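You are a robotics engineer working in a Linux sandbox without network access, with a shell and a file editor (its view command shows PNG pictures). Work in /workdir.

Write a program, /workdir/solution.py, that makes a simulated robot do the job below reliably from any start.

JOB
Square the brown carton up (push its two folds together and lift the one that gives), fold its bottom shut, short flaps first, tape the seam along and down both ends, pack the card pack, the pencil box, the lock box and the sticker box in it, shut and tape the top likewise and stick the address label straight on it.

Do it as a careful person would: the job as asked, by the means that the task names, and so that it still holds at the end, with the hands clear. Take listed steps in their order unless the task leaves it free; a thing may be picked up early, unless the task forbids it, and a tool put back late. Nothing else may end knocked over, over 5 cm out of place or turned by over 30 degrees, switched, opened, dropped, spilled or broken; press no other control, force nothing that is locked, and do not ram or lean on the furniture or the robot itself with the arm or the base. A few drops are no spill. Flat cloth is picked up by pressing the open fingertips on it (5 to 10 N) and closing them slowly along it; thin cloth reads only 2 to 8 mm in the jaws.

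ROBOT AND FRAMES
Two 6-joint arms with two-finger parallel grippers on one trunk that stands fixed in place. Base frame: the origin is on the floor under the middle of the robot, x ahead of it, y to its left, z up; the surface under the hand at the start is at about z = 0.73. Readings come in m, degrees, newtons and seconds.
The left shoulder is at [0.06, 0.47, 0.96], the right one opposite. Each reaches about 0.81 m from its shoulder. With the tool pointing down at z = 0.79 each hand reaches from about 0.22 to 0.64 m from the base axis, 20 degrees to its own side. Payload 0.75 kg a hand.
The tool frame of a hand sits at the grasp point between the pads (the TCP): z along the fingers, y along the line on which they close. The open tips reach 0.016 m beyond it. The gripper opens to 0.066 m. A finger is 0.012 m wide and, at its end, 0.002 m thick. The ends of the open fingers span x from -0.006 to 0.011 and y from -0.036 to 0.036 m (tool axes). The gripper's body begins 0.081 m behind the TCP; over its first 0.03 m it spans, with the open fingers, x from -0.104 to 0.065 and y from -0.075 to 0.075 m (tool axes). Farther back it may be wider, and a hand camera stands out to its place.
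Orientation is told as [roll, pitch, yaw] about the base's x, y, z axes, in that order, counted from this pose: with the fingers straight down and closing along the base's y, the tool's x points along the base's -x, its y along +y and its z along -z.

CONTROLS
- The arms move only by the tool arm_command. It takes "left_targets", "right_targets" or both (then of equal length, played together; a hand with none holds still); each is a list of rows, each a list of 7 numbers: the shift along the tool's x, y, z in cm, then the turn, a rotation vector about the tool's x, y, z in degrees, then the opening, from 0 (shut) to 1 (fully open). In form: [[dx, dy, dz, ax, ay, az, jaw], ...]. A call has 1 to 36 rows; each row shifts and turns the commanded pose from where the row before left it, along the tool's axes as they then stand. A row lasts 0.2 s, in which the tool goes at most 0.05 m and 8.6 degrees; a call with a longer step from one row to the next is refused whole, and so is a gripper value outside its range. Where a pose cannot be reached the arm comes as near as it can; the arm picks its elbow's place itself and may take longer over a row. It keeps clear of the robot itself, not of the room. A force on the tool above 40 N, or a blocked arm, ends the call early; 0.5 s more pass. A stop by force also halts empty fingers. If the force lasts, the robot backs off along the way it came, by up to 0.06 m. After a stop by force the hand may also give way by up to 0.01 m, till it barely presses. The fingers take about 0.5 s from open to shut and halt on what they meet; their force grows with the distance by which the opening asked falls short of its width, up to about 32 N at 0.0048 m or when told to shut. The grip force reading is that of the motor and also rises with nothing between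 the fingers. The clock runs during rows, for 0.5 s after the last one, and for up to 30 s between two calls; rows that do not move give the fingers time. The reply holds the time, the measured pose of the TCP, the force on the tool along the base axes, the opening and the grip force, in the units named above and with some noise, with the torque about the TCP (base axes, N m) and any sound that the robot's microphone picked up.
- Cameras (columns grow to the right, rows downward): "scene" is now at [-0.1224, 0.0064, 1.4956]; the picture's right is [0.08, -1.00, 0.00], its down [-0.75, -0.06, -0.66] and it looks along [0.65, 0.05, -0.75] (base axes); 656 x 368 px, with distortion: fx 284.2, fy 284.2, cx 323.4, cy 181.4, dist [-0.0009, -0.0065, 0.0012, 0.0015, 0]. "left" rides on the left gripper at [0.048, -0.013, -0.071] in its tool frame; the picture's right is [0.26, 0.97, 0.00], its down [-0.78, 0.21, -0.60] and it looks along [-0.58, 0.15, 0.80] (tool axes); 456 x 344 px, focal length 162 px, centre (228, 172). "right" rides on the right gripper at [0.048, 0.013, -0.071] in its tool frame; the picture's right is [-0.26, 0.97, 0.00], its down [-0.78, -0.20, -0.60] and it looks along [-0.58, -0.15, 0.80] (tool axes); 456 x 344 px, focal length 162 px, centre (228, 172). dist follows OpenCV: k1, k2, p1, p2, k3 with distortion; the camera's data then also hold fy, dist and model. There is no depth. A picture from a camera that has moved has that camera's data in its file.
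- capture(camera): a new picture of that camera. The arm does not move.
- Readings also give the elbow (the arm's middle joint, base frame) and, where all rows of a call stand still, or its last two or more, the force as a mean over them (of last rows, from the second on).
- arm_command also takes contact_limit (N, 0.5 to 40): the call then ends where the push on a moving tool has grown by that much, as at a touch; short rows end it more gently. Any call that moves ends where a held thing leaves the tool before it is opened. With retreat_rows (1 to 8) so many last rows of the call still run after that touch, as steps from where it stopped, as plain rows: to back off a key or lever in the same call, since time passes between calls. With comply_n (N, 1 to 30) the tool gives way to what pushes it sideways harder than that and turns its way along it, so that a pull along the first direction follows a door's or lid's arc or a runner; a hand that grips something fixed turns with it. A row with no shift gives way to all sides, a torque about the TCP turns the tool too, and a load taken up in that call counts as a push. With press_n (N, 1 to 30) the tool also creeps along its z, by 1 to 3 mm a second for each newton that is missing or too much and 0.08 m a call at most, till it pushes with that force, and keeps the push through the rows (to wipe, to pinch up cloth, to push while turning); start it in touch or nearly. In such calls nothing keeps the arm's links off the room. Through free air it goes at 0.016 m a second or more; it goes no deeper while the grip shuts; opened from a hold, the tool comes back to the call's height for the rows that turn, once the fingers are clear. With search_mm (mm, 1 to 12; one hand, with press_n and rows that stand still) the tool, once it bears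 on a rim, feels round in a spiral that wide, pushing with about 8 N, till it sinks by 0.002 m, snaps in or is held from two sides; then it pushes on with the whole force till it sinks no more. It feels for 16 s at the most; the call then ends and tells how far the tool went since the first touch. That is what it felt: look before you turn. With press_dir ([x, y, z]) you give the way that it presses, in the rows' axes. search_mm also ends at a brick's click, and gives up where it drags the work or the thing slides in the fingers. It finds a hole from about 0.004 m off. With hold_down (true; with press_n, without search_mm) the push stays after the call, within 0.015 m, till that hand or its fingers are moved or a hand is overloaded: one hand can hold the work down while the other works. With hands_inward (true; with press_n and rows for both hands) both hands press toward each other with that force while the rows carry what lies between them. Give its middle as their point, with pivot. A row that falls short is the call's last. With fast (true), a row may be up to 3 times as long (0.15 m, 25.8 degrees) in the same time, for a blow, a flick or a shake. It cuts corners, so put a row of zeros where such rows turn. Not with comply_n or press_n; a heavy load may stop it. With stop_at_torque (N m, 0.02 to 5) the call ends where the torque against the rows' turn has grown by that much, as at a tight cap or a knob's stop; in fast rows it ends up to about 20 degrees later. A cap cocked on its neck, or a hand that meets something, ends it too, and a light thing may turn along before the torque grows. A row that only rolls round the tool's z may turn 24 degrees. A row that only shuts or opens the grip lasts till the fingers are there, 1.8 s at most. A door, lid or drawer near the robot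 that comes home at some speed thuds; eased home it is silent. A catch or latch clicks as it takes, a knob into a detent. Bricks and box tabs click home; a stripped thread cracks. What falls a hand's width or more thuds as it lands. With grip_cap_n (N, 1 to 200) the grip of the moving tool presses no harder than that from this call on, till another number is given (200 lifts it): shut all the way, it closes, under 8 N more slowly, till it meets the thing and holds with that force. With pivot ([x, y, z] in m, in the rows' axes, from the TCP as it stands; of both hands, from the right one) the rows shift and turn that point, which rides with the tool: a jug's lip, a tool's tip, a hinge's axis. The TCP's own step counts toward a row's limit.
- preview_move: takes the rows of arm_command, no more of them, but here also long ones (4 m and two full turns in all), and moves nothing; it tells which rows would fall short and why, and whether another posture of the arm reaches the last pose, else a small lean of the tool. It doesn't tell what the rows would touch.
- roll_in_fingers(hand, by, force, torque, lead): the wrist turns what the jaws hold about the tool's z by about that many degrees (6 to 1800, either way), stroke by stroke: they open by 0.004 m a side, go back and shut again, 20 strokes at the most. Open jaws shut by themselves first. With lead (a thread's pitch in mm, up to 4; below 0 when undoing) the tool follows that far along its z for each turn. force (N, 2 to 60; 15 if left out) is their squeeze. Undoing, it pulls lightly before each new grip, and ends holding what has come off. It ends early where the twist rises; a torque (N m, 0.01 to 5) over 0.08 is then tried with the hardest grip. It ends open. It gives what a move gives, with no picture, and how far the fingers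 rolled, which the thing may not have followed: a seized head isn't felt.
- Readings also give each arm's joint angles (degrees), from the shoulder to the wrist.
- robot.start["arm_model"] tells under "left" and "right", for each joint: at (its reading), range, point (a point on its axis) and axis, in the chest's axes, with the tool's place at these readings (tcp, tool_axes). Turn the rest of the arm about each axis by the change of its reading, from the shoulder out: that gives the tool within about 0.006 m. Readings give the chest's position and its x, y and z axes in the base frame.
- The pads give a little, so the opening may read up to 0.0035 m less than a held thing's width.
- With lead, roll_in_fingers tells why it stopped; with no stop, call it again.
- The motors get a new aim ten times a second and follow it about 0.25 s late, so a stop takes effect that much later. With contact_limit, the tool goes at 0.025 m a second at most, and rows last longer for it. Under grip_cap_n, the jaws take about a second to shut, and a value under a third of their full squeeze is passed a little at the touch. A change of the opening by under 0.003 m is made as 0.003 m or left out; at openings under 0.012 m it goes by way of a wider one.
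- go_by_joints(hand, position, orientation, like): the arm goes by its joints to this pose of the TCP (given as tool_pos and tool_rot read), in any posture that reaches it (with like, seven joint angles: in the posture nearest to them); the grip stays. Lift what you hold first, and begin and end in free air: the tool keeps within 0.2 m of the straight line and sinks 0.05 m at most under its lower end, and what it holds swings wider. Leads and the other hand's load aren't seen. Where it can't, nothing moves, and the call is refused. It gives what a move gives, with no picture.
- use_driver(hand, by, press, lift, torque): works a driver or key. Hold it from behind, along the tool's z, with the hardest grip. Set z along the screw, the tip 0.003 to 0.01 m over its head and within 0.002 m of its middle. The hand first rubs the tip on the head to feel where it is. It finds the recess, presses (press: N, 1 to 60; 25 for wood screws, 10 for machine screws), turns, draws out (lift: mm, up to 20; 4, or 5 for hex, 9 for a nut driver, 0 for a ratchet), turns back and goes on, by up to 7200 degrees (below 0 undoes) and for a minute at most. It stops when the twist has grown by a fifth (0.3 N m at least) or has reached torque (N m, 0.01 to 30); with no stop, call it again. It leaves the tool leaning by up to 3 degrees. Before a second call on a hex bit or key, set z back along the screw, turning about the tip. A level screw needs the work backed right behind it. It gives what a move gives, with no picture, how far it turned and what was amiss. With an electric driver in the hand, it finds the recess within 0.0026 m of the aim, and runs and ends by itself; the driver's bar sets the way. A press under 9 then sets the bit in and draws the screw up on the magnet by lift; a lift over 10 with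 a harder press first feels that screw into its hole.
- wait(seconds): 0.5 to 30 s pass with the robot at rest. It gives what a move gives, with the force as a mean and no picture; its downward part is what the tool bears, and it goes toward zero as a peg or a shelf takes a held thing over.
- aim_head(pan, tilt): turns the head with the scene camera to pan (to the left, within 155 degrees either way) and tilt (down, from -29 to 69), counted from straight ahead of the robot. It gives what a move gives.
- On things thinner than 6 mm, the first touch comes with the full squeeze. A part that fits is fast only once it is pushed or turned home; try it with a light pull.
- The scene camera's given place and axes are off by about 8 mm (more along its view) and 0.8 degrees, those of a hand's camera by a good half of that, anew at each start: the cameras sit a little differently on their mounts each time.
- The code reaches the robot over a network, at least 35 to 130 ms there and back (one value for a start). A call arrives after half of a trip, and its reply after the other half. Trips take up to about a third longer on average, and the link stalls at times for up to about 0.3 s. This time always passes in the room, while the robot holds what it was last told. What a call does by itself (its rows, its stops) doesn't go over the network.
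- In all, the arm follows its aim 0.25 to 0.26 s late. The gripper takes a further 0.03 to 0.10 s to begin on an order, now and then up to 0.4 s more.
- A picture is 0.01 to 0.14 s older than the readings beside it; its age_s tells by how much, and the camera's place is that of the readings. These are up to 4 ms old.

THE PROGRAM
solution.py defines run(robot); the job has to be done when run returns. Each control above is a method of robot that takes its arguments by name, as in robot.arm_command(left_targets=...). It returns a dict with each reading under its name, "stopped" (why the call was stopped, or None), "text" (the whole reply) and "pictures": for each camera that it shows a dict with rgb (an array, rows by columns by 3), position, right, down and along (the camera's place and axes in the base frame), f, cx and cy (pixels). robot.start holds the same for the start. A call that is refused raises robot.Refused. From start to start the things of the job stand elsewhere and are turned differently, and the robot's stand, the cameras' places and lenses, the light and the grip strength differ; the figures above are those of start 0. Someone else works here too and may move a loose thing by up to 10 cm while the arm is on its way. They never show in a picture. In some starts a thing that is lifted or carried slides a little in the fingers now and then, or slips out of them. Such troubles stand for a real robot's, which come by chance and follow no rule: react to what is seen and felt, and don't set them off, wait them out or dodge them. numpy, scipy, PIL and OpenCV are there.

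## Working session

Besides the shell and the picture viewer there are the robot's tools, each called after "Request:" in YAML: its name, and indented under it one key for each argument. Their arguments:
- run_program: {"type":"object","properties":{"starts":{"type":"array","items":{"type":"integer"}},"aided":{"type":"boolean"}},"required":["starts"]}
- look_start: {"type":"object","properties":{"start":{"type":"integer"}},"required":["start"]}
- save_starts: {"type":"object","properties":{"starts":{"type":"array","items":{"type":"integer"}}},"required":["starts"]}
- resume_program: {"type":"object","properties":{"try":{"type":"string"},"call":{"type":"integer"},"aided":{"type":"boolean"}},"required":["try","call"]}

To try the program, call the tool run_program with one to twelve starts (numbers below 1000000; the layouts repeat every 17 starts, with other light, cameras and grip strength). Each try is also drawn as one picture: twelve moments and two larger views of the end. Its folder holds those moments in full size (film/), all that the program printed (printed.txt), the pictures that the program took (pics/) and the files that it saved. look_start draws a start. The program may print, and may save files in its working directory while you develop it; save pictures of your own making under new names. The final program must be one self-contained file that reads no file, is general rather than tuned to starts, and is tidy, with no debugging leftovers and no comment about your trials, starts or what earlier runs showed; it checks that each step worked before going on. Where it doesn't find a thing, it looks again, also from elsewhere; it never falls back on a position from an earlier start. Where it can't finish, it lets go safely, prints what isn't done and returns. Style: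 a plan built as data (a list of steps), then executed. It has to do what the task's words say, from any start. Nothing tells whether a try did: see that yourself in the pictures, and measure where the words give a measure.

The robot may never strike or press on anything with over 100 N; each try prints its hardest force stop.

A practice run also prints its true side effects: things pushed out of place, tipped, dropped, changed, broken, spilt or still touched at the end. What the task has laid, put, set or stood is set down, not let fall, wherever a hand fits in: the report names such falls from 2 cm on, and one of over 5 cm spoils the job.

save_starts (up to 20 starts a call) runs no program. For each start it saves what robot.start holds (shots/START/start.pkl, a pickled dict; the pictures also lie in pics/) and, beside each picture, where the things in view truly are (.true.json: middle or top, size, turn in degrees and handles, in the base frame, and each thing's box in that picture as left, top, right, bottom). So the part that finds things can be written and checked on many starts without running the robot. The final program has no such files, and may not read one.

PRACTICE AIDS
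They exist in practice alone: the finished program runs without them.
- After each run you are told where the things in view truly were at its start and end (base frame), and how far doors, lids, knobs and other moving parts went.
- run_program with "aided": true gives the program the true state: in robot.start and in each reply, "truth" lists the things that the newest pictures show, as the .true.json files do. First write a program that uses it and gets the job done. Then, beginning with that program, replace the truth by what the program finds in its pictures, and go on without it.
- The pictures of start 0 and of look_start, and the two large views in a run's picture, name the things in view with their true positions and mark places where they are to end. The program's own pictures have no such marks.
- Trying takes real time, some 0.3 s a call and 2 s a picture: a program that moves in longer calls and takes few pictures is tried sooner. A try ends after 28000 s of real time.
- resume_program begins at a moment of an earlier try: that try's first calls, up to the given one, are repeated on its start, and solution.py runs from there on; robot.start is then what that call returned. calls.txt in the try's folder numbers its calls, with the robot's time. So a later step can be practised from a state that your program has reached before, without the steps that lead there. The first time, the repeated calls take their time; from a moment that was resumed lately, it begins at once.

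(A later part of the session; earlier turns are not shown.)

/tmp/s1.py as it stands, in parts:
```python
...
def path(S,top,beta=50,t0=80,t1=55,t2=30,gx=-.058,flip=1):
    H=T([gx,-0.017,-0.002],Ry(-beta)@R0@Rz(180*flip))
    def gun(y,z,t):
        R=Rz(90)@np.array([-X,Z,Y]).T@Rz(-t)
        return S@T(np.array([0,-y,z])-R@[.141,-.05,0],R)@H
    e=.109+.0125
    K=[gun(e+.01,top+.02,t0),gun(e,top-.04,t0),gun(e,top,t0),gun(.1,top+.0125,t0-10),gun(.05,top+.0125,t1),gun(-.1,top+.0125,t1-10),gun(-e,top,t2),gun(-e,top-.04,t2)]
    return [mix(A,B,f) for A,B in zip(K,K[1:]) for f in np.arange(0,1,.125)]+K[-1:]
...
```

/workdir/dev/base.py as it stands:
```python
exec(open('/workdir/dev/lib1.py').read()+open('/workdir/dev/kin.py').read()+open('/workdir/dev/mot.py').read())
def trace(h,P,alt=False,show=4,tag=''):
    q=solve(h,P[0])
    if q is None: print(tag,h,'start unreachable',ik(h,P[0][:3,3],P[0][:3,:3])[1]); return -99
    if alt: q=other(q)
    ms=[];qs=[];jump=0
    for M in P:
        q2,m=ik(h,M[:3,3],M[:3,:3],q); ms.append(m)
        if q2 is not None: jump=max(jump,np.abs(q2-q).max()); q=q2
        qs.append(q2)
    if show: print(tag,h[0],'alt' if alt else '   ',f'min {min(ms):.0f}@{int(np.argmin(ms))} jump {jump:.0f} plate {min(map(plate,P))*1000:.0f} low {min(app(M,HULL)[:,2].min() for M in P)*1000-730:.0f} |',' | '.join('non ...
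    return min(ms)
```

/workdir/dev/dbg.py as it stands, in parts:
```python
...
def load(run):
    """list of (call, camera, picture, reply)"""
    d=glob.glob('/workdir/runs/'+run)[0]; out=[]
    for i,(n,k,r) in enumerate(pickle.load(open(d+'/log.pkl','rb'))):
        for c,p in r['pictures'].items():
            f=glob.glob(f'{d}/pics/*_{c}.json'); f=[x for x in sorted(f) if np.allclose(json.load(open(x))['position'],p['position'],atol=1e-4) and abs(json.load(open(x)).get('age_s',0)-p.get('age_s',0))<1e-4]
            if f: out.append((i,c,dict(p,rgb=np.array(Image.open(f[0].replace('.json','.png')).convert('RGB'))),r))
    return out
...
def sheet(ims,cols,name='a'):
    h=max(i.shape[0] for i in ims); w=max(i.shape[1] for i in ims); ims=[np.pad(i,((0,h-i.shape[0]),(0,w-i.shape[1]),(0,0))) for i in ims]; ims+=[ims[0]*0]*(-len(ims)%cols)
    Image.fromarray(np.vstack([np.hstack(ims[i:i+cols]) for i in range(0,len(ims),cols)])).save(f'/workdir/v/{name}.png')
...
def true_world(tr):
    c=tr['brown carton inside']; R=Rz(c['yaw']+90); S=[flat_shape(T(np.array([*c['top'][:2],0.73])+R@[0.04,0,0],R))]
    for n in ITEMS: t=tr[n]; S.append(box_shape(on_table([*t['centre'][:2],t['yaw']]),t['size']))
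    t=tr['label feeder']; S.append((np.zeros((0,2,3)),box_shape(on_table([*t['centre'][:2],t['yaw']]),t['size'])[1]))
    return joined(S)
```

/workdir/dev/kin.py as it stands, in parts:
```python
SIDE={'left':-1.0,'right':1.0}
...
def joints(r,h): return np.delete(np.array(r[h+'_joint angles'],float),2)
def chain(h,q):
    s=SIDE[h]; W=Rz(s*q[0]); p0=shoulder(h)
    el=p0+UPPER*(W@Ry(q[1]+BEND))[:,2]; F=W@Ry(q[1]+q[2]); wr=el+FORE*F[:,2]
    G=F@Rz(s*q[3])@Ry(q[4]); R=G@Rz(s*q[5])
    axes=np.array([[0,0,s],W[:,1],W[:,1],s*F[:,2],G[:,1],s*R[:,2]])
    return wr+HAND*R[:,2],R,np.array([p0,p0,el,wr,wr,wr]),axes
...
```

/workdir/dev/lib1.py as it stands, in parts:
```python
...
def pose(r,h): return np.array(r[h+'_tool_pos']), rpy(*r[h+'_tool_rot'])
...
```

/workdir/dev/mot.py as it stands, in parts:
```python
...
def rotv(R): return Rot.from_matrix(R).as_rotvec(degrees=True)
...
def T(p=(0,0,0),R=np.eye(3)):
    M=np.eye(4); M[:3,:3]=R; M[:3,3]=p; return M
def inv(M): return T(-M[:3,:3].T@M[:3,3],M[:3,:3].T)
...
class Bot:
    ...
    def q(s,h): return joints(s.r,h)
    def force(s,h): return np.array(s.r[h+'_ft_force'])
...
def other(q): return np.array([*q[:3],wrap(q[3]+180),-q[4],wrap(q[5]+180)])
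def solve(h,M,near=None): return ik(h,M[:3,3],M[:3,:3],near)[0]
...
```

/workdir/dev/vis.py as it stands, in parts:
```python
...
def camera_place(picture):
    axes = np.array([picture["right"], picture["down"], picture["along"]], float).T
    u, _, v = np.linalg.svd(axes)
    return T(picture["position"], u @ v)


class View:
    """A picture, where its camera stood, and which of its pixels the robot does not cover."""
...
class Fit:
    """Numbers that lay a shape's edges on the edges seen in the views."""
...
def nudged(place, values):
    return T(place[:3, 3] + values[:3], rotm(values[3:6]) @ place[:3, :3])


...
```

```bash
cd /workdir && python3 - <<'EOF'
import pickle
L=pickle.load(open('/workdir/runs/071_start4/log.pkl','rb'))
print(L[5][0],L[5][2].keys()); print(L[5][2]['text'][:600]); print(L[1][0],L[1][2].keys(), L[1][2]['pictures'].keys())
EOF
sed -i 's/for i,(n,k,r) in enumerate(pickle.load(open(d+.\/log.pkl.,.rb.))):/last={}\n    for i,(n,k,r) in enumerate(pickle.load(open(d+"\/log.pkl","rb"))):\n        last=r={**last,**r}/' dev/dbg.py; sed -n 4,12p dev/dbg.py
```

```text
capture dict_keys(['stopped', 'text', 'taken', 'truth', 'pictures'])
taken
aim_head dict_keys(['stopped', 'text', 't', 'left_tool_pos', 'left_tool_rot', 'left_ft_force', 'left_moment', 'left_finger_gap', 'left_grip_force', 'left_joint angles', 'left_elbow', 'right_tool_pos', 'right_tool_rot', 'right_ft_force', 'right_moment', 'right_finger_gap', 'right_grip_force', 'right_joint angles', 'right_elbow', 'chest position', 'chest axes', 'head pan, tilt', 'truth', 'pictures']) dict_keys([])
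def load(run):
    """list of (call, camera, picture, reply)"""
    d=glob.glob('/workdir/runs/'+run)[0]; out=[]
    last={}
    for i,(n,k,r) in enumerate(pickle.load(open(d+"/log.pkl","rb"))):
        last=r={**last,**r}
        for c,p in r['pictures'].items():
            f=glob.glob(f'{d}/pics/*_{c}.json'); f=[x for x in sorted(f) if np.allclose(json.load(open(x))['position'],p['position'],atol=1e-4) and abs(json.load(open(x)).get('age_s',0)-p.get('age_s',0))<1e-4]
            if f: out.append((i,c,dict(p,rgb=np.array(Image.open(f[0].replace('.json','.png')).convert('RGB'))),r))
```

```bash
cd /workdir && cat > /tmp/t0.py <<'EOF'
exec(open('/workdir/dev/dbg.py').read())
res={}
for run in sorted(glob.glob('/workdir/runs/071*')):
    run=os.path.basename(run); L=load(run); tr={}
    for *_,r in L: tr.update({t['name']:t for t in r['truth']})
    W=true_world(tr); mount={}
    for i,c,p,r in L:
        v=View(p,camera_place(p))
        if c=='scene': continue
        if i==0: mount[c]=inv(T(*pose(r,c)))@v.place; print(run,c,mount[c][:3,3]*1000,rotv(mount[c][:3,:3]))
        M=v.place@inv(mount[c]); q=solve(c,M,joints(r,c))
        F=[Fit([v],lambda x:W,np.r_[0,0,0,M[:3,:3]@[0,0,a]],[.008]*3+[2.5]*3,lambda x:[nudged(v.place,x)]) for a in(0,-4,4)]
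        f=max(F,key=lambda f:f.score); pl=nudged(v.place,f.values)
        res.setdefault(run,[]).append((c,pl,q,M,v.place,f.doubt,joints(r,c),np.array(r[c+'_ft_force']),np.array(r[c+'_moment'])))
pickle.dump(res,open('/tmp/cal.pkl','wb'))
EOF
python3 /tmp/t0.py; sed -i 's/D=\[(pl,joints.*/D=[(pl,q,M,v0,0,db) for c,pl,q,M,v0,db,*_ in L if c==h]/' /tmp/t.py; python3 /tmp/t.py | sed 's/  */ /g'
```

```text
071_start12 right [ 47.66   13.574 -70.597] [-25.686 -33.272 100.828]
071_start12 left [ 46.714 -11.495 -70.563] [-31.172 -23.881  72.449]
071_start16 right [ 48.719  12.087 -70.482] [-25.742 -33.46  100.758]
071_start16 left [ 49.585 -13.103 -70.42 ] [-31.185 -24.052  72.369]
071_start21 right [ 47.141  12.633 -70.675] [-25.735 -33.37  100.753]
071_start21 left [ 46.935 -13.754 -70.576] [-31.162 -24.033  72.369]
071_start29 right [ 49.115  12.325 -70.447] [-25.678 -33.401 100.829]
071_start29 left [ 49.69  -12.561 -70.65 ] [-31.156 -24.034  72.465]
071_start4 right [ 47.368  12.694 -70.659] [-25.687 -33.418 100.832]
071_start4 left [ 47.187 -13.51  -70.582] [-31.124 -24.076  72.431]
071_start9 right [ 48.199  12.095 -70.856] [-25.772 -33.494 100.834]
071_start9 left [ 50.35  -13.571 -69.751] [-31.212 -24.128  72.377]
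mode 0
12 l off [-0.8 -1.1 1.1 3. -1.4 0.2] cam [ 2.1 -1.6 -0.9 -0.1 -0.1 0. ] rms [1.6 1.2 1.6 0.2 0.3 0.1]
12 r off [ 0.5 1. -1.5 -2.5 2.4 2. ] cam [-0.7 -2.6 2.2 0.2 -0.4 0.1] rms [3.4 2. 3. 0.4 0.7 0.2]
16 l off [-0.6 -1. 0.8 2.2 -1.6 -2.4] cam [ 0.5 3.1 -0.5 0. 0.2 0.1] rms [1.5 1.8 1.9 0.2 0.3 0.2]
16 r off [ 0.4 -1.3 1.2 -0.6 -1.9 2. ] cam [-3.8 -0.4 2.2 -0.4 -0. 0.1] rms [2.9 2.3 2.9 0.4 0.6 0.2]
21 l off [ 0.7 -1.4 1.9 -0.8 -2.7 -0.7] cam [ 3.2 3. -1.7 -0.8 0.2 0. ] rms [1.5 1.9 1.8 0.1 0.3 0.1]
21 r off [-0.5 -1.8 2.2 1.9 -2.5 3.8] cam [-1.9 2.4 0.2 -0.1 -0.2 0.1] rms [2.9 3.4 4.8 0.4 0.4 0.2]
29 l off [-0.9 -0.6 0.6 3. -1.4 0.5] cam [-1.3 -0. 1.1 -0.3 -0.1 -0. ] rms [1.6 1.2 1.1 0.2 0.3 0.2]
29 r off [ 0.9 1.3 -1.7 -2.5 2.1 2.2] cam [2.2 2. 2. 0.1 0.1 0.1] rms [2.7 2.6 3.7 0.4 0.6 0.2]
4 l off [ 0.7 -1.2 1.6 -0.8 -2.7 -1. ] cam [ 1.3 0.7 -1.6 0.2 -0.1 0. ] rms [1.9 1.8 1.6 0.2 0.4 0.2]
4 r off [-0.4 -1.2 1.7 2. -2.3 4.4] cam [-0.8 4. -6.2 0.2 -0.1 0.1] rms [4.7 3. 5.3 0.4 0.9 0.2]
9 l off [ 1. -0.3 0.1 -3.5 -0.2 1.7] cam [-5.1 3.2 -0.6 -0.1 -0. -0.1] rms [1.4 0.8 1.4 0.2 0.2 0.2]
9 r off [ 0.5 0.4 -0.5 -1.5 0.2 -0.5] cam [ 6.6 -2. -5.9 0. 0.3 0. ] rms [2.9 1.3 2.9 0.4 0.6 0.2]
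mode 1
12 l off [-0.8 -1.8 1.3 3.2 -1.4 0.2] cam [ 1.9 -1.6 -0.5 -0.1 -0.1 0. ] g [-0. 0.11 -0.04 0.67 -0.02 0.4 ] rms [1.4 1.2 1.2 0.2 0.3 0.1]
12 r off [ 0.5 2.1 -0.4 -2.6 2.7 2. ] cam [-1. -2.7 2.9 0.1 -0.4 0.1] g [-0. -0.15 -0.42 -0.09 0.71 -0.27] rms [3.3 1.9 2.8 0.4 0.7 0.2]
16 l off [-0.5 -1. 0.6 2.4 -1.8 -2.5] cam [ 0.2 3.1 -1.1 -0. 0.2 0.1] g [-0. 0.01 0.11 0.65 -0.55 -0.13] rms [1.3 1.8 1.8 0.2 0.3 0.2]
16 r off [ 0.4 -1.4 1. 0.2 -2.2 1.8] cam [-3.6 -0.4 2.1 -0.3 0.1 0.1] g [-0. 0.01 0.12 2.12 -0.5 -0.2 ] rms [2.8 2. 2.4 0.3 0.5 0.2]
21 l off [ 0.6 -2.4 2. -0.6 -2.7 -0.8] cam [ 3.3 2.9 -1.2 -0.8 0.2 0. ] g [-0. 0.16 0. 0.97 0.07 -0.23] rms [1.3 1.9 1. 0.1 0.3 0.1]
21 r off [-0.7 -4.4 3.5 2.5 -2.4 3.6] cam [-1.5 2.3 2. -0. -0.1 0.1] g [ 0. 0.37 -0.37 1.33 0.33 -0.28] rms [2.4 3.6 2.4 0.4 0.5 0.3]
29 l off [-1. -1.1 0.7 3. -1.4 0.5] cam [-1.5 -0.1 1.4 -0.3 -0.2 -0. ] g [ 0. 0.07 -0.02 0.17 -0.09 0.34] rms [1.5 1.2 0.9 0.2 0.3 0.1]
29 r off [ 1. 1.6 -2.4 -3.1 1.9 2.2] cam [2.3 2.1 1.2 0.1 0.1 0.1] g [-0. -0.04 0.27 -1.63 -0.42 -0.33] rms [2.7 2.6 3.6 0.4 0.6 0.2]
4 l off [ 0.6 -2.2 1.9 -0.5 -2.6 -1.1] cam [ 1.4 0.6 -0.7 0.2 -0.1 0. ] g [-0. 0.16 -0.07 1.13 0.28 -0.45] rms [1.8 1.8 0.9 0.2 0.3 0.2]
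4 r off [-0.7 -4.3 3.9 2.6 -2.2 4. ] cam [-0.2 5.2 -3.2 0.4 0. 0.1] g [-0. 0.41 -0.62 1.68 0.22 -0.27] rms [4.7 3. 2.5 0.3 1.1 0.2]
9 l off [ 1.1 -0.1 -0.8 -3.6 -0.2 1.8] cam [-4.9 3.4 -1.2 -0.1 0. -0.1] g [ 0. -0.03 0.3 -0.3 0.16 -0.3 ] rms [1.4 0.8 1.1 0.1 0.2 0.2]
9 r off [ 0.5 0.2 -0.3 -1.3 0.4 -0.5] cam [ 6.6 -2. -5.4 0. 0.3 0. ] g [ 0. 0.02 -0.09 0.58 0.35 -0.16] rms [2.9 1.2 2.9 0.4 0.6 0.3]
mode 2
12 l off [-0.8 -0.7 0.7 3. -1.4 0.3] cam [ 2.2 -1.6 -1. -0.1 -0.1 -0. ] g [ 0. -0.38 0.39 0.08 0.02 0.28] rms [1.5 1.2 1.6 0.2 0.3 0.1]
12 r off [ 0.6 0.7 -1. -2.8 3.1 2. ] cam [-0.6 -2.5 1.8 0.1 -0.3 0.1] g [-0. 0.38 -0.52 -0.26 0.76 -0.25] rms [3.4 2. 3.1 0.4 0.7 0.2]
16 l off [-0.6 -0.6 0.5 2.4 -1.6 -2.5] cam [ 0.4 3.1 -0.3 -0. 0.2 0.1] g [ 0. -0.36 0.29 0.24 -0.08 -0.15] rms [1.5 1.7 1.9 0.2 0.3 0.2]
16 r off [ 0.3 -0.9 0.8 0.1 -2.1 1.8] cam [-3.8 -0.3 2.8 -0.4 0.1 0.1] g [ 0. -0.47 0.43 0.78 -0.19 -0.26] rms [2.9 2. 2.6 0.3 0.5 0.2]
21 l off [ 0.7 -0.9 1.3 -0.5 -2.7 -0.7] cam [ 3.2 3. -1.8 -0.8 0.1 0. ] g [ 0. -0.49 0.65 0.31 -0.06 -0.11] rms [1.4 1.9 1.8 0.1 0.3 0.1]
21 r off [-0.6 -1.2 1.5 2.3 -2.7 3.8] cam [-1.9 2.6 0.3 -0.1 -0.2 0.1] g [ 0. -0.63 0.76 0.41 -0.21 -0.25] rms [2.9 3.3 4.8 0.4 0.4 0.2]
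29 l off [-0.9 -0.4 0.4 3. -1.4 0.6] cam [-1.3 -0.1 0.9 -0.3 -0.2 -0. ] g [ 0. -0.2 0.23 0.03 -0.02 0.26] rms [1.5 1.1 1. 0.2 0.3 0.1]
29 r off [ 0.9 0.9 -1.1 -3.6 2.2 2.1] cam [2.3 2.1 1.6 0.1 0.2 0.1] g [-0. 0.46 -0.58 -1.22 0.08 -0.41] rms [2.6 2.5 3.6 0.4 0.5 0.2]
4 l off [ 0.7 -0.8 1.1 0.4 -2.6 -1.1] cam [ 1.2 0.7 -1.4 0.2 -0.1 0. ] g [-0. -0.42 0.58 1.21 -0. -0.21] rms [2.1 1.8 1.6 0.1 0.3 0.2]
4 r off [-0.5 -0.8 1.2 3.1 -2.6 4.2] cam [-0.6 4.3 -5.6 0.3 -0. 0.1] g [ 0. -0.44 0.61 1.2 -0.3 -0.3 ] rms [4.7 3. 5.2 0.4 0.9 0.2]
9 l off [ 1. -0.2 0.1 -3.9 -0.1 1.7] cam [-5.1 3.2 -0.6 -0.1 0. -0.1] g [ 0. -0.11 0.04 -0.45 0.07 -0.1 ] rms [1.5 0.8 1.4 0.2 0.2 0.2]
9 r off [ 0.5 0.3 -0.3 -1.3 0.3 -0.5] cam [ 6.6 -1.9 -5.8 0. 0.3 0. ] g [ 0. 0.16 -0.18 0.23 0.1 -0.13] rms [2.9 1.3 2.9 0.4 0.6 0.2]
mode 3
12 l off [-0.8 -1.2 1. 3.1 -1.4 0.3] cam [ 1.9 -1.7 -0.6 -0.1 -0.1 -0. ] g [ 0. -0.64 0.51 -0.08 0.17 0.3 ] rms [1.5 1.2 1.2 0.2 0.2 0.1]
12 r off [ 0.5 1.4 -0.3 -2.7 3.5 2. ] cam [-0.9 -2.6 2.5 0.1 -0.4 0.1] g [ 0. 0.73 -0.16 -0.03 0.96 -0.2 ] rms [3.4 2. 2.8 0.4 0.7 0.2]
16 l off [-0.6 -0.7 0.4 2.5 -1.8 -2.5] cam [ 0.2 3.2 -0.9 -0.1 0.2 0.1] g [-0. -0.4 0.21 0.2 0.04 -0.16] rms [1.3 1.8 1.8 0.2 0.3 0.2]
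16 r off [ 0.3 -0.9 0.7 0.4 -2.2 1.7] cam [-3.7 -0.4 2.5 -0.4 0.1 0.1] g [ 0. -0.51 0.36 0.34 -0.27 -0.29] rms [2.8 2. 2.4 0.2 0.5 0.2]
21 l off [ 0.6 -1.6 1.4 -0.6 -2.7 -0.8] cam [ 3.4 3. -1.4 -0.8 0.2 0. ] g [ 0. -0.81 0.7 -0.16 0.11 -0.12] rms [1.3 1.9 1. 0.1 0.3 0.1]
21 r off [-0.7 -3.3 2.6 2.2 -2.3 3.5] cam [-1.4 2.4 2. -0. -0.1 0.1] g [ 0. -1.26 1.1 -0.27 0.27 -0.28] rms [2.4 3.8 2.3 0.3 0.5 0.3]
29 l off [-1. -0.7 0.6 2.9 -1.4 0.6] cam [-1.5 -0.1 1.4 -0.3 -0.2 -0. ] g [ 0. -0.4 0.32 0.07 0.05 0.31] rms [1.5 1.2 0.9 0.2 0.3 0.1]
29 r off [ 1. 1.1 -1.7 -3.3 2. 2.2] cam [2.3 2.1 1. 0.1 0.2 0.1] g [ 0. 0.56 -0.83 -0.23 0.08 -0.41] rms [2.7 2.6 3.5 0.4 0.5 0.2]
4 l off [ 0.6 -1.6 1.4 0.3 -2.5 -1.1] cam [ 1.5 0.6 -0.4 0.2 -0.1 0. ] g [ 0. -0.78 0.73 0.89 0.16 -0.22] rms [1.8 1.9 1. 0.2 0.3 0.2]
4 r off [-0.7 -3.1 2.6 2.6 -2.3 4. ] cam [-0.2 5.1 -3.6 0.4 0.1 0.1] g [ 0. -1.21 1.11 0.14 -0.06 -0.3 ] rms [4.7 3. 2.5 0.3 1.1 0.2]
9 l off [ 1.1 -0. -0.6 -3.9 -0.3 1.7] cam [-4.9 3.4 -1.4 -0.1 0. -0.1] g [ 0. -0.01 -0.31 -0.4 -0.09 -0.12] rms [1.4 0.8 1.1 0.1 0.2 0.1]
9 r off [ 0.5 0.2 -0.2 -1.4 0.4 -0.5] cam [ 6.6 -2. -5.5 0. 0.4 0. ] g [ 0. 0.1 -0.09 -0.16 0.09 -0.13] rms [2.9 1.3 2.9 0.4 0.6 0.3]
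```

```bash
cd /workdir
cat > /tmp/t.py <<'EOF'
exec(open('/workdir/dev/dbg.py').read())
def grav(h,q):
    p,R,pts,ax=chain(h,q); el,wr=pts[2],pts[3]
    ms=[(.8,(pts[1]+el)/2,1),(.9,(el+wr)/2,2),(.6,wr+.09*R[:,2],4),(.15,wr+.11*R[:,2]+.02*R[:,0],5)]
    t=np.zeros(6)
    for m,c,last in ms:
        for j in range(last+1): t[j]+=ax[j]@np.cross(c-pts[j],[0,0,-9.81*m])
    return t
for run in sorted(glob.glob('runs/071*')):
    L=pickle.load(open(run+'/log.pkl','rb')); mk=pickle.load(open(run+'/marks.pkl','rb'))
    for h in SIDE:
        D=[];prev=None
        for i,(n,k,r) in enumerate(L):
            if n!='arm_command': continue
            c=pickle.loads(mk[i])['cmd'][h]; q=joints(r,h); qc=solve(h,c,q); qm=solve(h,T(*pose(r,h)),q)
            if prev is not None: D.append((qm-qc,qc-prev,grav(h,q),qm-q))
            prev=qc
        E,S,G,Q=map(np.array,zip(*D)); o=[]
        for j in range(6):
            m=np.abs(S[:,j])>3; A=np.c_[np.sign(S[m,j]),np.ones(m.sum())]; x=np.linalg.lstsq(A,E[m,j],rcond=None)[0]
            o.append(f'{x[0]:5.2f} {x[1]:5.2f} ({np.std(E[m,j]-A@x):.2f})')
        print(run[14:].ljust(2),h[0],' | '.join(o),np.abs(Q).max(0).round(1))
        if run.endswith('t4') and h=='left': print(np.c_[E,S.round(0),G[:,1:5]].round(2))
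EOF
python3 /tmp/t.py
```

```text
12 l -0.23  0.08 (0.12) | -0.53  0.27 (0.21) | -0.36 -0.03 (0.17) |  0.01  0.15 (0.20) | -0.10  0.14 (0.20) | -0.54 -0.17 (0.30) [0.1 0.2 0.2 0.1 0.1 0.2]
12 r -0.28 -0.06 (0.13) | -0.60  0.51 (0.25) | -0.42  0.16 (0.34) | -0.09  0.60 (0.10) | -0.31  0.16 (0.13) | -0.39 -0.39 (0.30) [0.1 0.1 0.2 0.1 0.1 0.1]
16 l -0.18  0.04 (0.24) | -0.50  0.18 (0.26) | -0.39 -0.10 (0.29) | -0.25 -0.08 (0.47) | -0.03  0.05 (0.21) | -0.35  0.01 (0.24) [0.1 0.2 0.2 0.1 0.2 0.2]
16 r -0.29  0.04 (0.23) | -0.39 -0.06 (0.28) | -0.43  0.22 (0.26) | -0.26  0.34 (0.54) | -0.18  0.08 (0.28) | -0.27 -0.28 (0.43) [0.1 0.2 0.3 0.2 0.2 0.2]
21 l -0.26  0.07 (0.17) | -0.49  0.23 (0.23) | -0.38 -0.07 (0.18) | -0.11  0.30 (0.17) | -0.05  0.19 (0.21) | -0.35 -0.03 (0.18) [0.1 0.2 0.2 0.3 0.1 0.2]
21 r -0.22 -0.06 (0.14) | -0.66  0.30 (0.33) | -0.45 -0.03 (0.25) | -0.22  0.17 (0.39) | -0.11  0.14 (0.21) | -0.50 -0.10 (0.27) [0.1 0.2 0.2 0.2 0.1 0.1]
29 l -0.24  0.06 (0.17) | -0.44  0.15 (0.22) | -0.39  0.06 (0.40) | -0.10  0.29 (0.27) | -0.02  0.05 (0.28) | -0.63 -0.24 (0.32) [0.1 0.1 0.2 0.1 0.1 0.2]
29 r -0.26 -0.01 (0.15) | -0.60  0.48 (0.28) | -0.42 -0.10 (0.28) | -0.20  0.47 (0.16) | -0.18  0.27 (0.13) | -0.47 -0.25 (0.28) [0.1 0.2 0.2 0.1 0.1 0.1]
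4  l -0.27  0.04 (0.33) | -0.52  0.30 (0.22) | -0.35 -0.03 (0.20) | -0.02  0.68 (0.22) | -0.11  0.33 (0.21) | -0.46 -0.25 (0.36) [0.1 0.2 0.2 0.2 0.1 0.2]
[[   0.52   -0.08    0.54    0.66   -0.05    0.16  -23.     30.     -3.     53.      1.   -111.      6.51    2.41   -0.38   -0.38]
 [  -0.49    1.3     0.15    0.73    0.3    -0.37   15.    -12.    -11.    -17.     -2.     55.      6.42    3.27   -0.36   -0.11]
 [  -0.73    0.58   -0.14    0.92    0.22   -0.42    8.    -21.     24.     -5.    -15.    -17.      4.37    3.35   -0.27    0.03]
 [  -0.01   -0.16    0.58    0.62    0.14   -0.64  -11.     28.    -36.     13.     21.     92.      7.07    3.39   -0.47   -0.1 ]
 [  -0.33    0.98   -0.4     1.01    0.74   -1.25    0.    -15.     37.     18.    -44.    102.      5.52    3.17   -0.27   -0.01]
 [  -0.32   -0.43    0.37    0.36    0.72    0.25   16.      5.     -7.     -6.     -7.    -50.      5.98    3.32   -0.23    0.11]
 [   0.27   -0.14    0.23    0.28    0.36   -0.3    -9.     12.    -17.      2.     13.     56.      7.23    3.41   -0.32    0.04]
 [  -0.57    0.14   -0.07    0.71    0.31    0.48    2.      2.    -27.    -26.     47.   -149.      7.49    3.46   -0.36   -0.07]
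 [  -0.01    0.83   -0.29    0.61    0.59   -0.04  -14.    -30.     46.     11.    -27.    -89.      4.66    3.4    -0.36   -0.  ]
 [   0.09   -0.42   -0.29    0.71    0.37    0.23    6.      5.     16.     17.    -32.    -76.      4.63    2.93   -0.19    0.02]
 [  -0.34    0.51   -0.47    1.01    0.11   -1.3    20.    -17.      4.    -35.      4.    143.      3.35    3.31   -0.14    0.23]
 [   0.78   -0.1     0.33    0.74    0.19   -0.4   -35.     30.    -14.     57.     21.    115.      5.71    2.6    -0.37   -0.37]
 [   0.37   -0.02   -0.7     0.26    0.32    0.48    6.      3.     19.     36.     -0.    -16.      5.06    1.71   -0.18   -0.58]
 [  -0.14    0.69    0.59    0.46   -0.02    0.59   28.    -23.    -22.    -95.    -14.    -68.      4.61    3.5    -0.17    0.25]]
4  r -0.24  0.03 (0.14) | -0.54  0.36 (0.36) | -0.29  0.05 (0.26) | -0.14  0.52 (0.23) | -0.12  0.20 (0.16) | -0.43 -0.10 (0.24) [0.1 0.2 0.2 0.1 0.1 0.1]
9  l -0.29  0.07 (0.13) | -0.48  0.09 (0.17) | -0.43  0.08 (0.23) | -0.24  0.25 (0.27) | -0.08  0.08 (0.22) | -0.32 -0.05 (0.34) [0.1 0.1 0.2 0.1 0.2 0.2]
9  r -0.23 -0.02 (0.15) | -0.64  0.31 (0.31) | -0.50  0.13 (0.33) | -0.11  0.52 (0.07) | -0.29  0.03 (0.16) | -0.39 -0.17 (0.18) [0.1 0.1 0.2 0.1 0.1 0.1]
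```

```bash
cd /workdir; python3 - <<'EOF'
import json,glob
import numpy as np
for n in range(17):
    tr={}
    for c in('right','left','scene'):
        for t in json.load(open(f'/workdir/shots/{n}/pics/000_{c}.true.json'))['things']: tr[t['name']]=t
    print(n,sorted(k for k in tr if 'carton' not in k or 'leaf' in k))
EOF
```

```text
0 ['address label', 'card pack', 'carton leaflet', 'label feeder', 'lock box', 'pencil box', 'sticker box']
1 ['address label', 'card pack', 'lock box', 'pencil box', 'sticker box']
2 ['address label', 'card pack', 'label feeder', 'lock box', 'pencil box', 'sticker box']
3 ['address label', 'card pack', 'carton leaflet', 'label feeder', 'lock box', 'pencil box', 'sticker box']
4 ['address label', 'card pack', 'label feeder', 'lock box', 'pencil box', 'sticker box']
5 ['address label', 'card pack', 'label feeder', 'lock box', 'pencil box', 'sticker box']
6 ['address label', 'card pack', 'carton leaflet', 'label feeder', 'lock box', 'pencil box', 'sticker box']
7 ['address label', 'card pack', 'lock box', 'pencil box', 'red tape gun', 'sticker box']
8 ['address label', 'card pack', 'label feeder', 'lock box', 'pencil box', 'sticker box']
9 ['address label', 'card pack', 'label feeder', 'lock box', 'pencil box', 'sticker box']
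10 ['address label', 'card pack', 'label feeder', 'lock box', 'pencil box', 'sticker box']
11 ['address label', 'card pack', 'label feeder', 'lock box', 'pencil box', 'sticker box']
12 ['address label', 'card pack', 'label feeder', 'lock box', 'pencil box', 'sticker box']
13 ['address label', 'card pack', 'label feeder', 'lock box', 'pencil box', 'red tape gun', 'sticker box']
14 ['address label', 'card pack', 'lock box', 'pencil box', 'sticker box']
15 ['address label', 'card pack', 'label feeder', 'lock box', 'pencil box', 'red tape gun', 'sticker box']
16 ['address label', 'card pack', 'label feeder', 'lock box', 'pencil box', 'sticker box']
```

View /workdir/v/a.png

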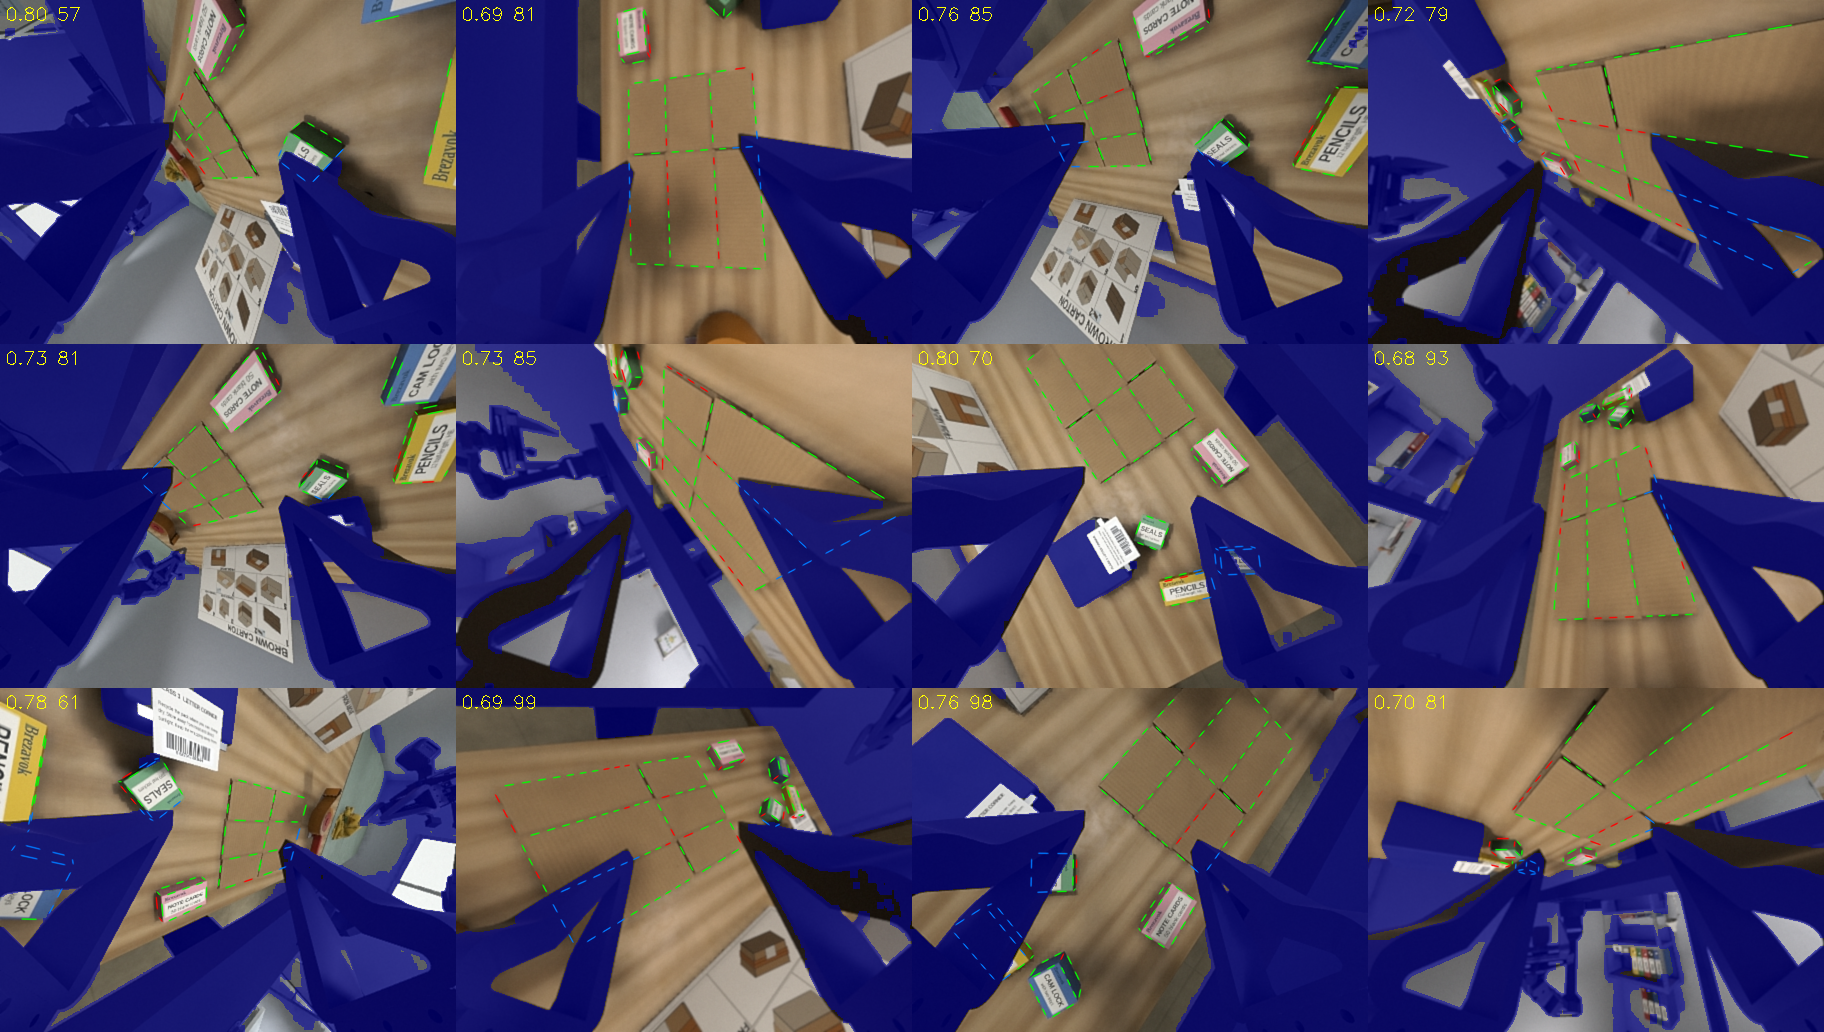

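```bash
cd /workdir && mkdir -p src && cat > src/10_geometry.py <<'EOF'
"""Erects a flat carton, tapes its bottom, packs four boxes in it, tapes its top and labels it.

Lengths are in metres and angles in degrees. A place or pose is a 4 x 4 matrix in the base frame.
"""
import itertools
from collections import namedtuple

import cv2
import numpy as np
from scipy.ndimage import gaussian_filter1d, maximum_filter1d
from scipy.spatial.distance import cdist
from scipy.spatial.transform import Rotation

TABLE = 0.73
X, Y, Z = np.eye(3)
DOWN = np.diag([-1.0, 1.0, -1.0])


class Trouble(Exception):
    """A step did not work; the text says what was seen or felt."""


# ---------------------------------------------------------------- geometry

def Rx(angle):
    c, s = np.cos(np.radians(angle)), np.sin(np.radians(angle))
    return np.array([[1, 0, 0], [0, c, -s], [0, s, c]])


def Ry(angle):
    c, s = np.cos(np.radians(angle)), np.sin(np.radians(angle))
    return np.array([[c, 0, s], [0, 1, 0], [-s, 0, c]])


def Rz(angle):
    c, s = np.cos(np.radians(angle)), np.sin(np.radians(angle))
    return np.array([[c, -s, 0], [s, c, 0], [0, 0, 1]])


def T(point=(0, 0, 0), turn=np.eye(3)):
    place = np.eye(4)
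    place[:3, :3], place[:3, 3] = turn, point
    return place


def inv(place):
    return T(-place[:3, :3].T @ place[:3, 3], place[:3, :3].T)


def app(place, points):
    return np.asarray(points, float) @ place[:3, :3].T + place[:3, 3]


def unit(vector):
    return np.asarray(vector, float) / np.linalg.norm(vector)


def wrap(angle, period=360.0):
    return (np.asarray(angle) + period / 2) % period - period / 2


def rotv(turn):
    return Rotation.from_matrix(turn).as_rotvec(degrees=True)


def rotm(vector):
    return Rotation.from_rotvec(vector, degrees=True).as_matrix()


def pointing(along, closing):
    """The tool's axes when its fingers point along one way and close along the other."""
    z = unit(along)
    x = unit(np.cross(closing, z))
    return np.array([x, np.cross(z, x), z]).T


def tip(point, turn, on_tool=(0, 0, 0.016)):
    """The pose that puts the fingertips, or another point of the tool, at this point."""
    return T(np.asarray(point, float) - turn @ on_tool, turn)


def shifted(place, by):
    return T(place[:3, 3] + by, place[:3, :3])


def raised(place, by):
    return shifted(place, by * Z)


def backed(pose, by):
    return pose @ T(-by * Z)


def nudged(place, values):
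    return T(place[:3, 3] + values[:3], rotm(values[3:6]) @ place[:3, :3])


def mix(a, b, share):
    turn = rotm(rotv(a[:3, :3].T @ b[:3, :3]) * share)
    return T(a[:3, 3] + (b[:3, 3] - a[:3, 3]) * share, a[:3, :3] @ turn)


def apart(a, b):
    """Distance and angle between two places."""
    cosine = ((a[:3, :3] * b[:3, :3]).sum() - 1) / 2
    return np.array([np.linalg.norm(a[:3, 3] - b[:3, 3]), np.degrees(np.arccos(np.clip(cosine, -1, 1)))])


def on_table(spot):
    return T([spot[0], spot[1], TABLE], Rz(spot[2]))


def spot_of(place):
    return np.array([place[0, 3], place[1, 3], np.degrees(np.arctan2(place[1, 0], place[0, 0]))])


def sweep(start, end, step):
    """Values from one step after start up to end."""
    return np.linspace(start, end, 1 + max(1, int(np.ceil(abs(end - start) / step))))[1:]


def box_distance(points, place, size):
    """Distance of points from a box that stands on the origin of its place; below 0 inside."""
    beyond = np.abs(app(inv(place), points) - [0, 0, size[2] / 2]) - np.divide(size, 2)
    return np.linalg.norm(beyond.clip(0), axis=-1) + beyond.max(-1).clip(max=0)


def box_points(place, size, spacing=0.03):
    """Points on the sides and top of such a box."""
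    grid = np.array(list(itertools.product(*(np.linspace(-1, 1, 2 + int(s / spacing)) for s in size))))
    return app(place, (grid[np.abs(grid).max(1) == 1] + Z) * np.divide(size, 2))


EOF
cat > src/20_arm.py <<'EOF'
# ---------------------------------------------------------------- the arms' build

SIDE = {"left": -1.0, "right": 1.0}
OTHER = {"left": "right", "right": "left"}
UPPER_ARM, FOREARM, HAND, ELBOW_BEND = 0.3059, 0.3, 0.1997, 11.31
JOINT_RANGE = np.array([[-175, 175], [-104, 70], [2, 158], [-175, 175], [6, 126], [-175, 175]], float)
JOINT_GIVE = np.array([0.6, 0.22, 0.3, 0.9, 0.35, 2.5])  # degrees per N m
JOINT_FLEX = np.array([0.0, 0.1, 0.0, 0.6, 0.0, 0.0])  # the same, but hidden from the motors
JOINT_LAG = np.array([0.25, 0.5, 0.38, 0.15, 0.12, 0.4])  # friction keeps a joint this far behind
JOINT_SAG = np.array([0.0, 0.27, 0.03, 0.35, 0.15, -0.15])
WIDE_OPEN = 0.066
HAND_BODY = np.array([[x, y, z] for x, half, depths in (
    (0.065, 0.03, (0.055, 0.09)), (-0.104, 0.025, (0.089, 0.12)), (-0.06, 0.025, (0.089, 0.12)),
    (0.02, 0.075, (0.081, 0.111)), (-0.02, 0.075, (0.081, 0.111)), (0.03, 0.04, (0.081,)), (-0.03, 0.04, (0.081,)),
    (0.035, 0.035, (0.14, 0.2)), (-0.035, 0.035, (0.14, 0.2))) for y in (-half, half) for z in np.negative(depths)])


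def shoulder(hand):
    return np.array([0.06, -0.47 * SIDE[hand], 0.96])


def chain(hand, joints):
    """The tool's pose, and a point and the axis of each joint."""
    side, top = SIDE[hand], shoulder(hand)
    waist = Rz(side * joints[0])
    elbow = top + UPPER_ARM * (waist @ Ry(joints[1] + ELBOW_BEND))[:, 2]
    fore = waist @ Ry(joints[1] + joints[2])
    wrist = elbow + FOREARM * fore[:, 2]
    bent = fore @ Rz(side * joints[3]) @ Ry(joints[4])
    tool = bent @ Rz(side * joints[5])
    axes = np.array([side * Z, waist[:, 1], waist[:, 1], side * fore[:, 2], bent[:, 1], side * tool[:, 2]])
    return T(wrist + HAND * tool[:, 2], tool), np.array([top, top, elbow, wrist, wrist, wrist]), axes


def pose_at(hand, joints):
    return chain(hand, joints)[0]


def joints_for(hand, pose):
    """The joints that give this pose, or the nearest to it, and how many degrees they have to spare."""
    side = SIDE[hand]
    wrist = pose[:3, 3] - HAND * pose[:3, 2] - shoulder(hand)
    reach = np.linalg.norm(wrist)
    cosine = min(1.0, (reach ** 2 - UPPER_ARM ** 2 - FOREARM ** 2) / (2 * UPPER_ARM * FOREARM))
    elbow = np.arccos(max(cosine, -1))
    lean = np.arctan2(np.hypot(*wrist[:2]), wrist[2]) - np.arctan2(FOREARM * np.sin(elbow), UPPER_ARM + FOREARM * cosine)
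    waist, lean, elbow = np.degrees([np.arctan2(wrist[1], wrist[0]), lean, elbow])
    rest = (Rz(waist) @ Ry(lean + elbow)).T @ pose[:3, :3]
    roll, bend, spin = np.degrees([np.arctan2(rest[1, 2], rest[0, 2]), np.arccos(np.clip(rest[2, 2], -1, 1)),
                                   np.arctan2(rest[2, 1], -rest[2, 0])])
    joints = np.array([side * waist, lean - ELBOW_BEND, elbow + ELBOW_BEND, side * roll, bend, side * spin])
    spare = min((joints - JOINT_RANGE[:, 0]).min(), (JOINT_RANGE[:, 1] - joints).min(), (0.602 - reach) * 600)
    return joints, spare


def joint_torques(hand, joints, force, on_tool):
    """What a force on a point of the tool does to the joints."""
    pose, points, axes = chain(hand, joints)
    return np.cross(axes, app(pose, on_tool) - points) @ np.asarray(force, float)


def pressing(hand, pose, push, on_tool=(0, 0, 0.016)):
    """The aim that keeps the soft arm at this pose while it pushes with this force."""
    joints, spare = joints_for(hand, pose)
    if spare < -3:
        return pose
    return pose_at(hand, joints + (JOINT_GIVE + JOINT_FLEX) * joint_torques(hand, joints, push, on_tool))


def finger_points(jaw):
    half = jaw * WIDE_OPEN / 2
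    return np.array([[x, side * (half + thick), z] for z, wide, thick in ((0.016, 0.006, 0.003), (-0.02, 0.016, 0.013), (-0.055, 0.026, 0.022))
                     for x in (-wide, wide) for side in (-1, 1)])


def forearm_points(hand, joints):
    elbow, wrist = chain(hand, joints)[1][2:4]
    return elbow + (wrist - elbow) * np.linspace(0, 1, 9)[:, None]


def off_the_robot(points):
    """How far points keep from the plate that the arms stand on."""
    return np.maximum(points[..., 0] - 0.185, points[..., 2] - 0.86).min()


EOF
cat > /tmp/t.py <<'EOF'
exec(open('/workdir/src/10_geometry.py').read()+open('/workdir/src/20_arm.py').read())
np.set_printoptions(precision=1,suppress=True,linewidth=170)
rng=np.random.default_rng(0)
def mount(h):
    s=SIDE[h]; Ct=np.array([unit([-.26*s,.97,0]),unit([-.78,-.2*s,-.6]),unit([-.58,-.15*s,.8])]).T; u,_,v=np.linalg.svd(Ct); return T([.048,.013*s,-.071],u@v)
def Jc(h,q):
    P,pts,ax=chain(h,q); c=(P@mount(h))[:3,3]; R=P[:3,:3]
    A=np.vstack([np.cross(ax,c-pts).T*17.45/2.5,ax.T/.35]); B=np.block([[R/2.5,np.zeros((3,3))],[np.zeros((3,3)),R/.35]])
    G=np.array([[1/2.5,0,-(c[1]+.1)*17.45/2.5],[0,1/2.5,(c[0]-.4)*17.45/2.5],[0,0,0],[0,0,0],[0,0,0],[0,0,1/.35]])
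    return np.hstack([A,B,G])
out={}
for h in SIDE:
    s=SIDE[h]; C=[];W=[]
    while len(C)<2500:
        eye=np.array([rng.uniform(.25,.55),rng.uniform(.06,.25) if s<0 else rng.uniform(-.3,-.12),rng.uniform(.92,1.06)])
        tgt=np.array([.39,.0 if s<0 else -.08,.73]); a=unit(tgt-eye)
        if a[2]>-.62: continue
        r=unit(np.cross(Z,a)); M=T(eye,np.array([r,np.cross(a,r),a]).T@Rz(rng.uniform(0,360))@Rx(rng.uniform(-28,-15)))@inv(mount(h)); q,m=joints_for(h,M)
        P=app(M,np.vstack([HAND_BODY,finger_points(1)]))
        if m>8 and q[4]>18 and q[3]>-30 and P[:,2].min()>.85 and off_the_robot(P)>.015 and P[:,0].max()<.56 and (-s*(P[:,1]+.03)).min()>.03: C.append(q)
    while len(W)<200:
        p=[rng.uniform(.27,.5),rng.uniform(-.15,.15) if s<0 else rng.uniform(-.25,.05),rng.uniform(.75,.95)]
        z=unit([rng.normal()*.5+.2,s*rng.uniform(0,1.5),-rng.uniform(0,1)]); q,m=joints_for(h,T(p,pointing(z,rng.normal(size=3))))
        if m>3 and q[3]>-20: P,pts,ax=chain(h,q); W.append(np.hstack([np.cross(ax,P[:3,3]-pts).T*17.45,np.zeros((3,6)),np.array([[1,0,-(p[1]+.1)*17.45],[0,1,(p[0]-.4)*17.45],[0,0,0]])]))
    W=np.vstack(W); Q=W.T@W/200
    I0=np.diag(1/np.array([1,1.4,1.4,3,2.5,3,2.5,2.5,2.5,.3,.3,.3,10,10,2])**2); Is=[Jc(h,q).T@Jc(h,q) for q in C]
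    for n in(4,5,6,8):
        S=list(rng.integers(len(C),size=n))
        for it in range(3):
            for k in range(n):
                I=I0+sum(Is[i] for j,i in enumerate(S) if j!=k); S[k]=int(np.argmin(np.einsum('ij,nji->n',Q,np.linalg.inv(I+np.array(Is)))))
        print(h,n,np.sqrt(np.trace(Q@np.linalg.inv(I0+sum(Is[i] for i in S)))))
        if n==6: print(np.array(sorted([C[i].round(0) for i in S],key=lambda q:q[5])).astype(int).tolist())
EOF
python3 /tmp/t.py
```

```text
left 4 2.930454497202088
left 5 2.6360323024122807
left 6 2.4211015175626547
[[24, 35, 78, 44, 73, -144], [65, 3, 101, -18, 59, -38], [51, 0, 144, 159, 20, -13], [40, 46, 41, 23, 99, 10], [13, 30, 98, 66, 69, 91], [64, 1, 114, -19, 29, 163]]
left 8 2.1147384942425016
right 4 2.912222883563374
right 5 2.5646002024027994
right 6 2.333999689721328
[[35, 44, 52, 12, 91, -117], [16, 25, 99, 45, 69, -59], [67, -2, 112, -30, 58, -57], [40, -3, 148, 131, 19, -16], [55, 6, 103, -6, 54, 58], [6, 30, 94, 53, 77, 104]]
right 8 2.0496313287779833
```

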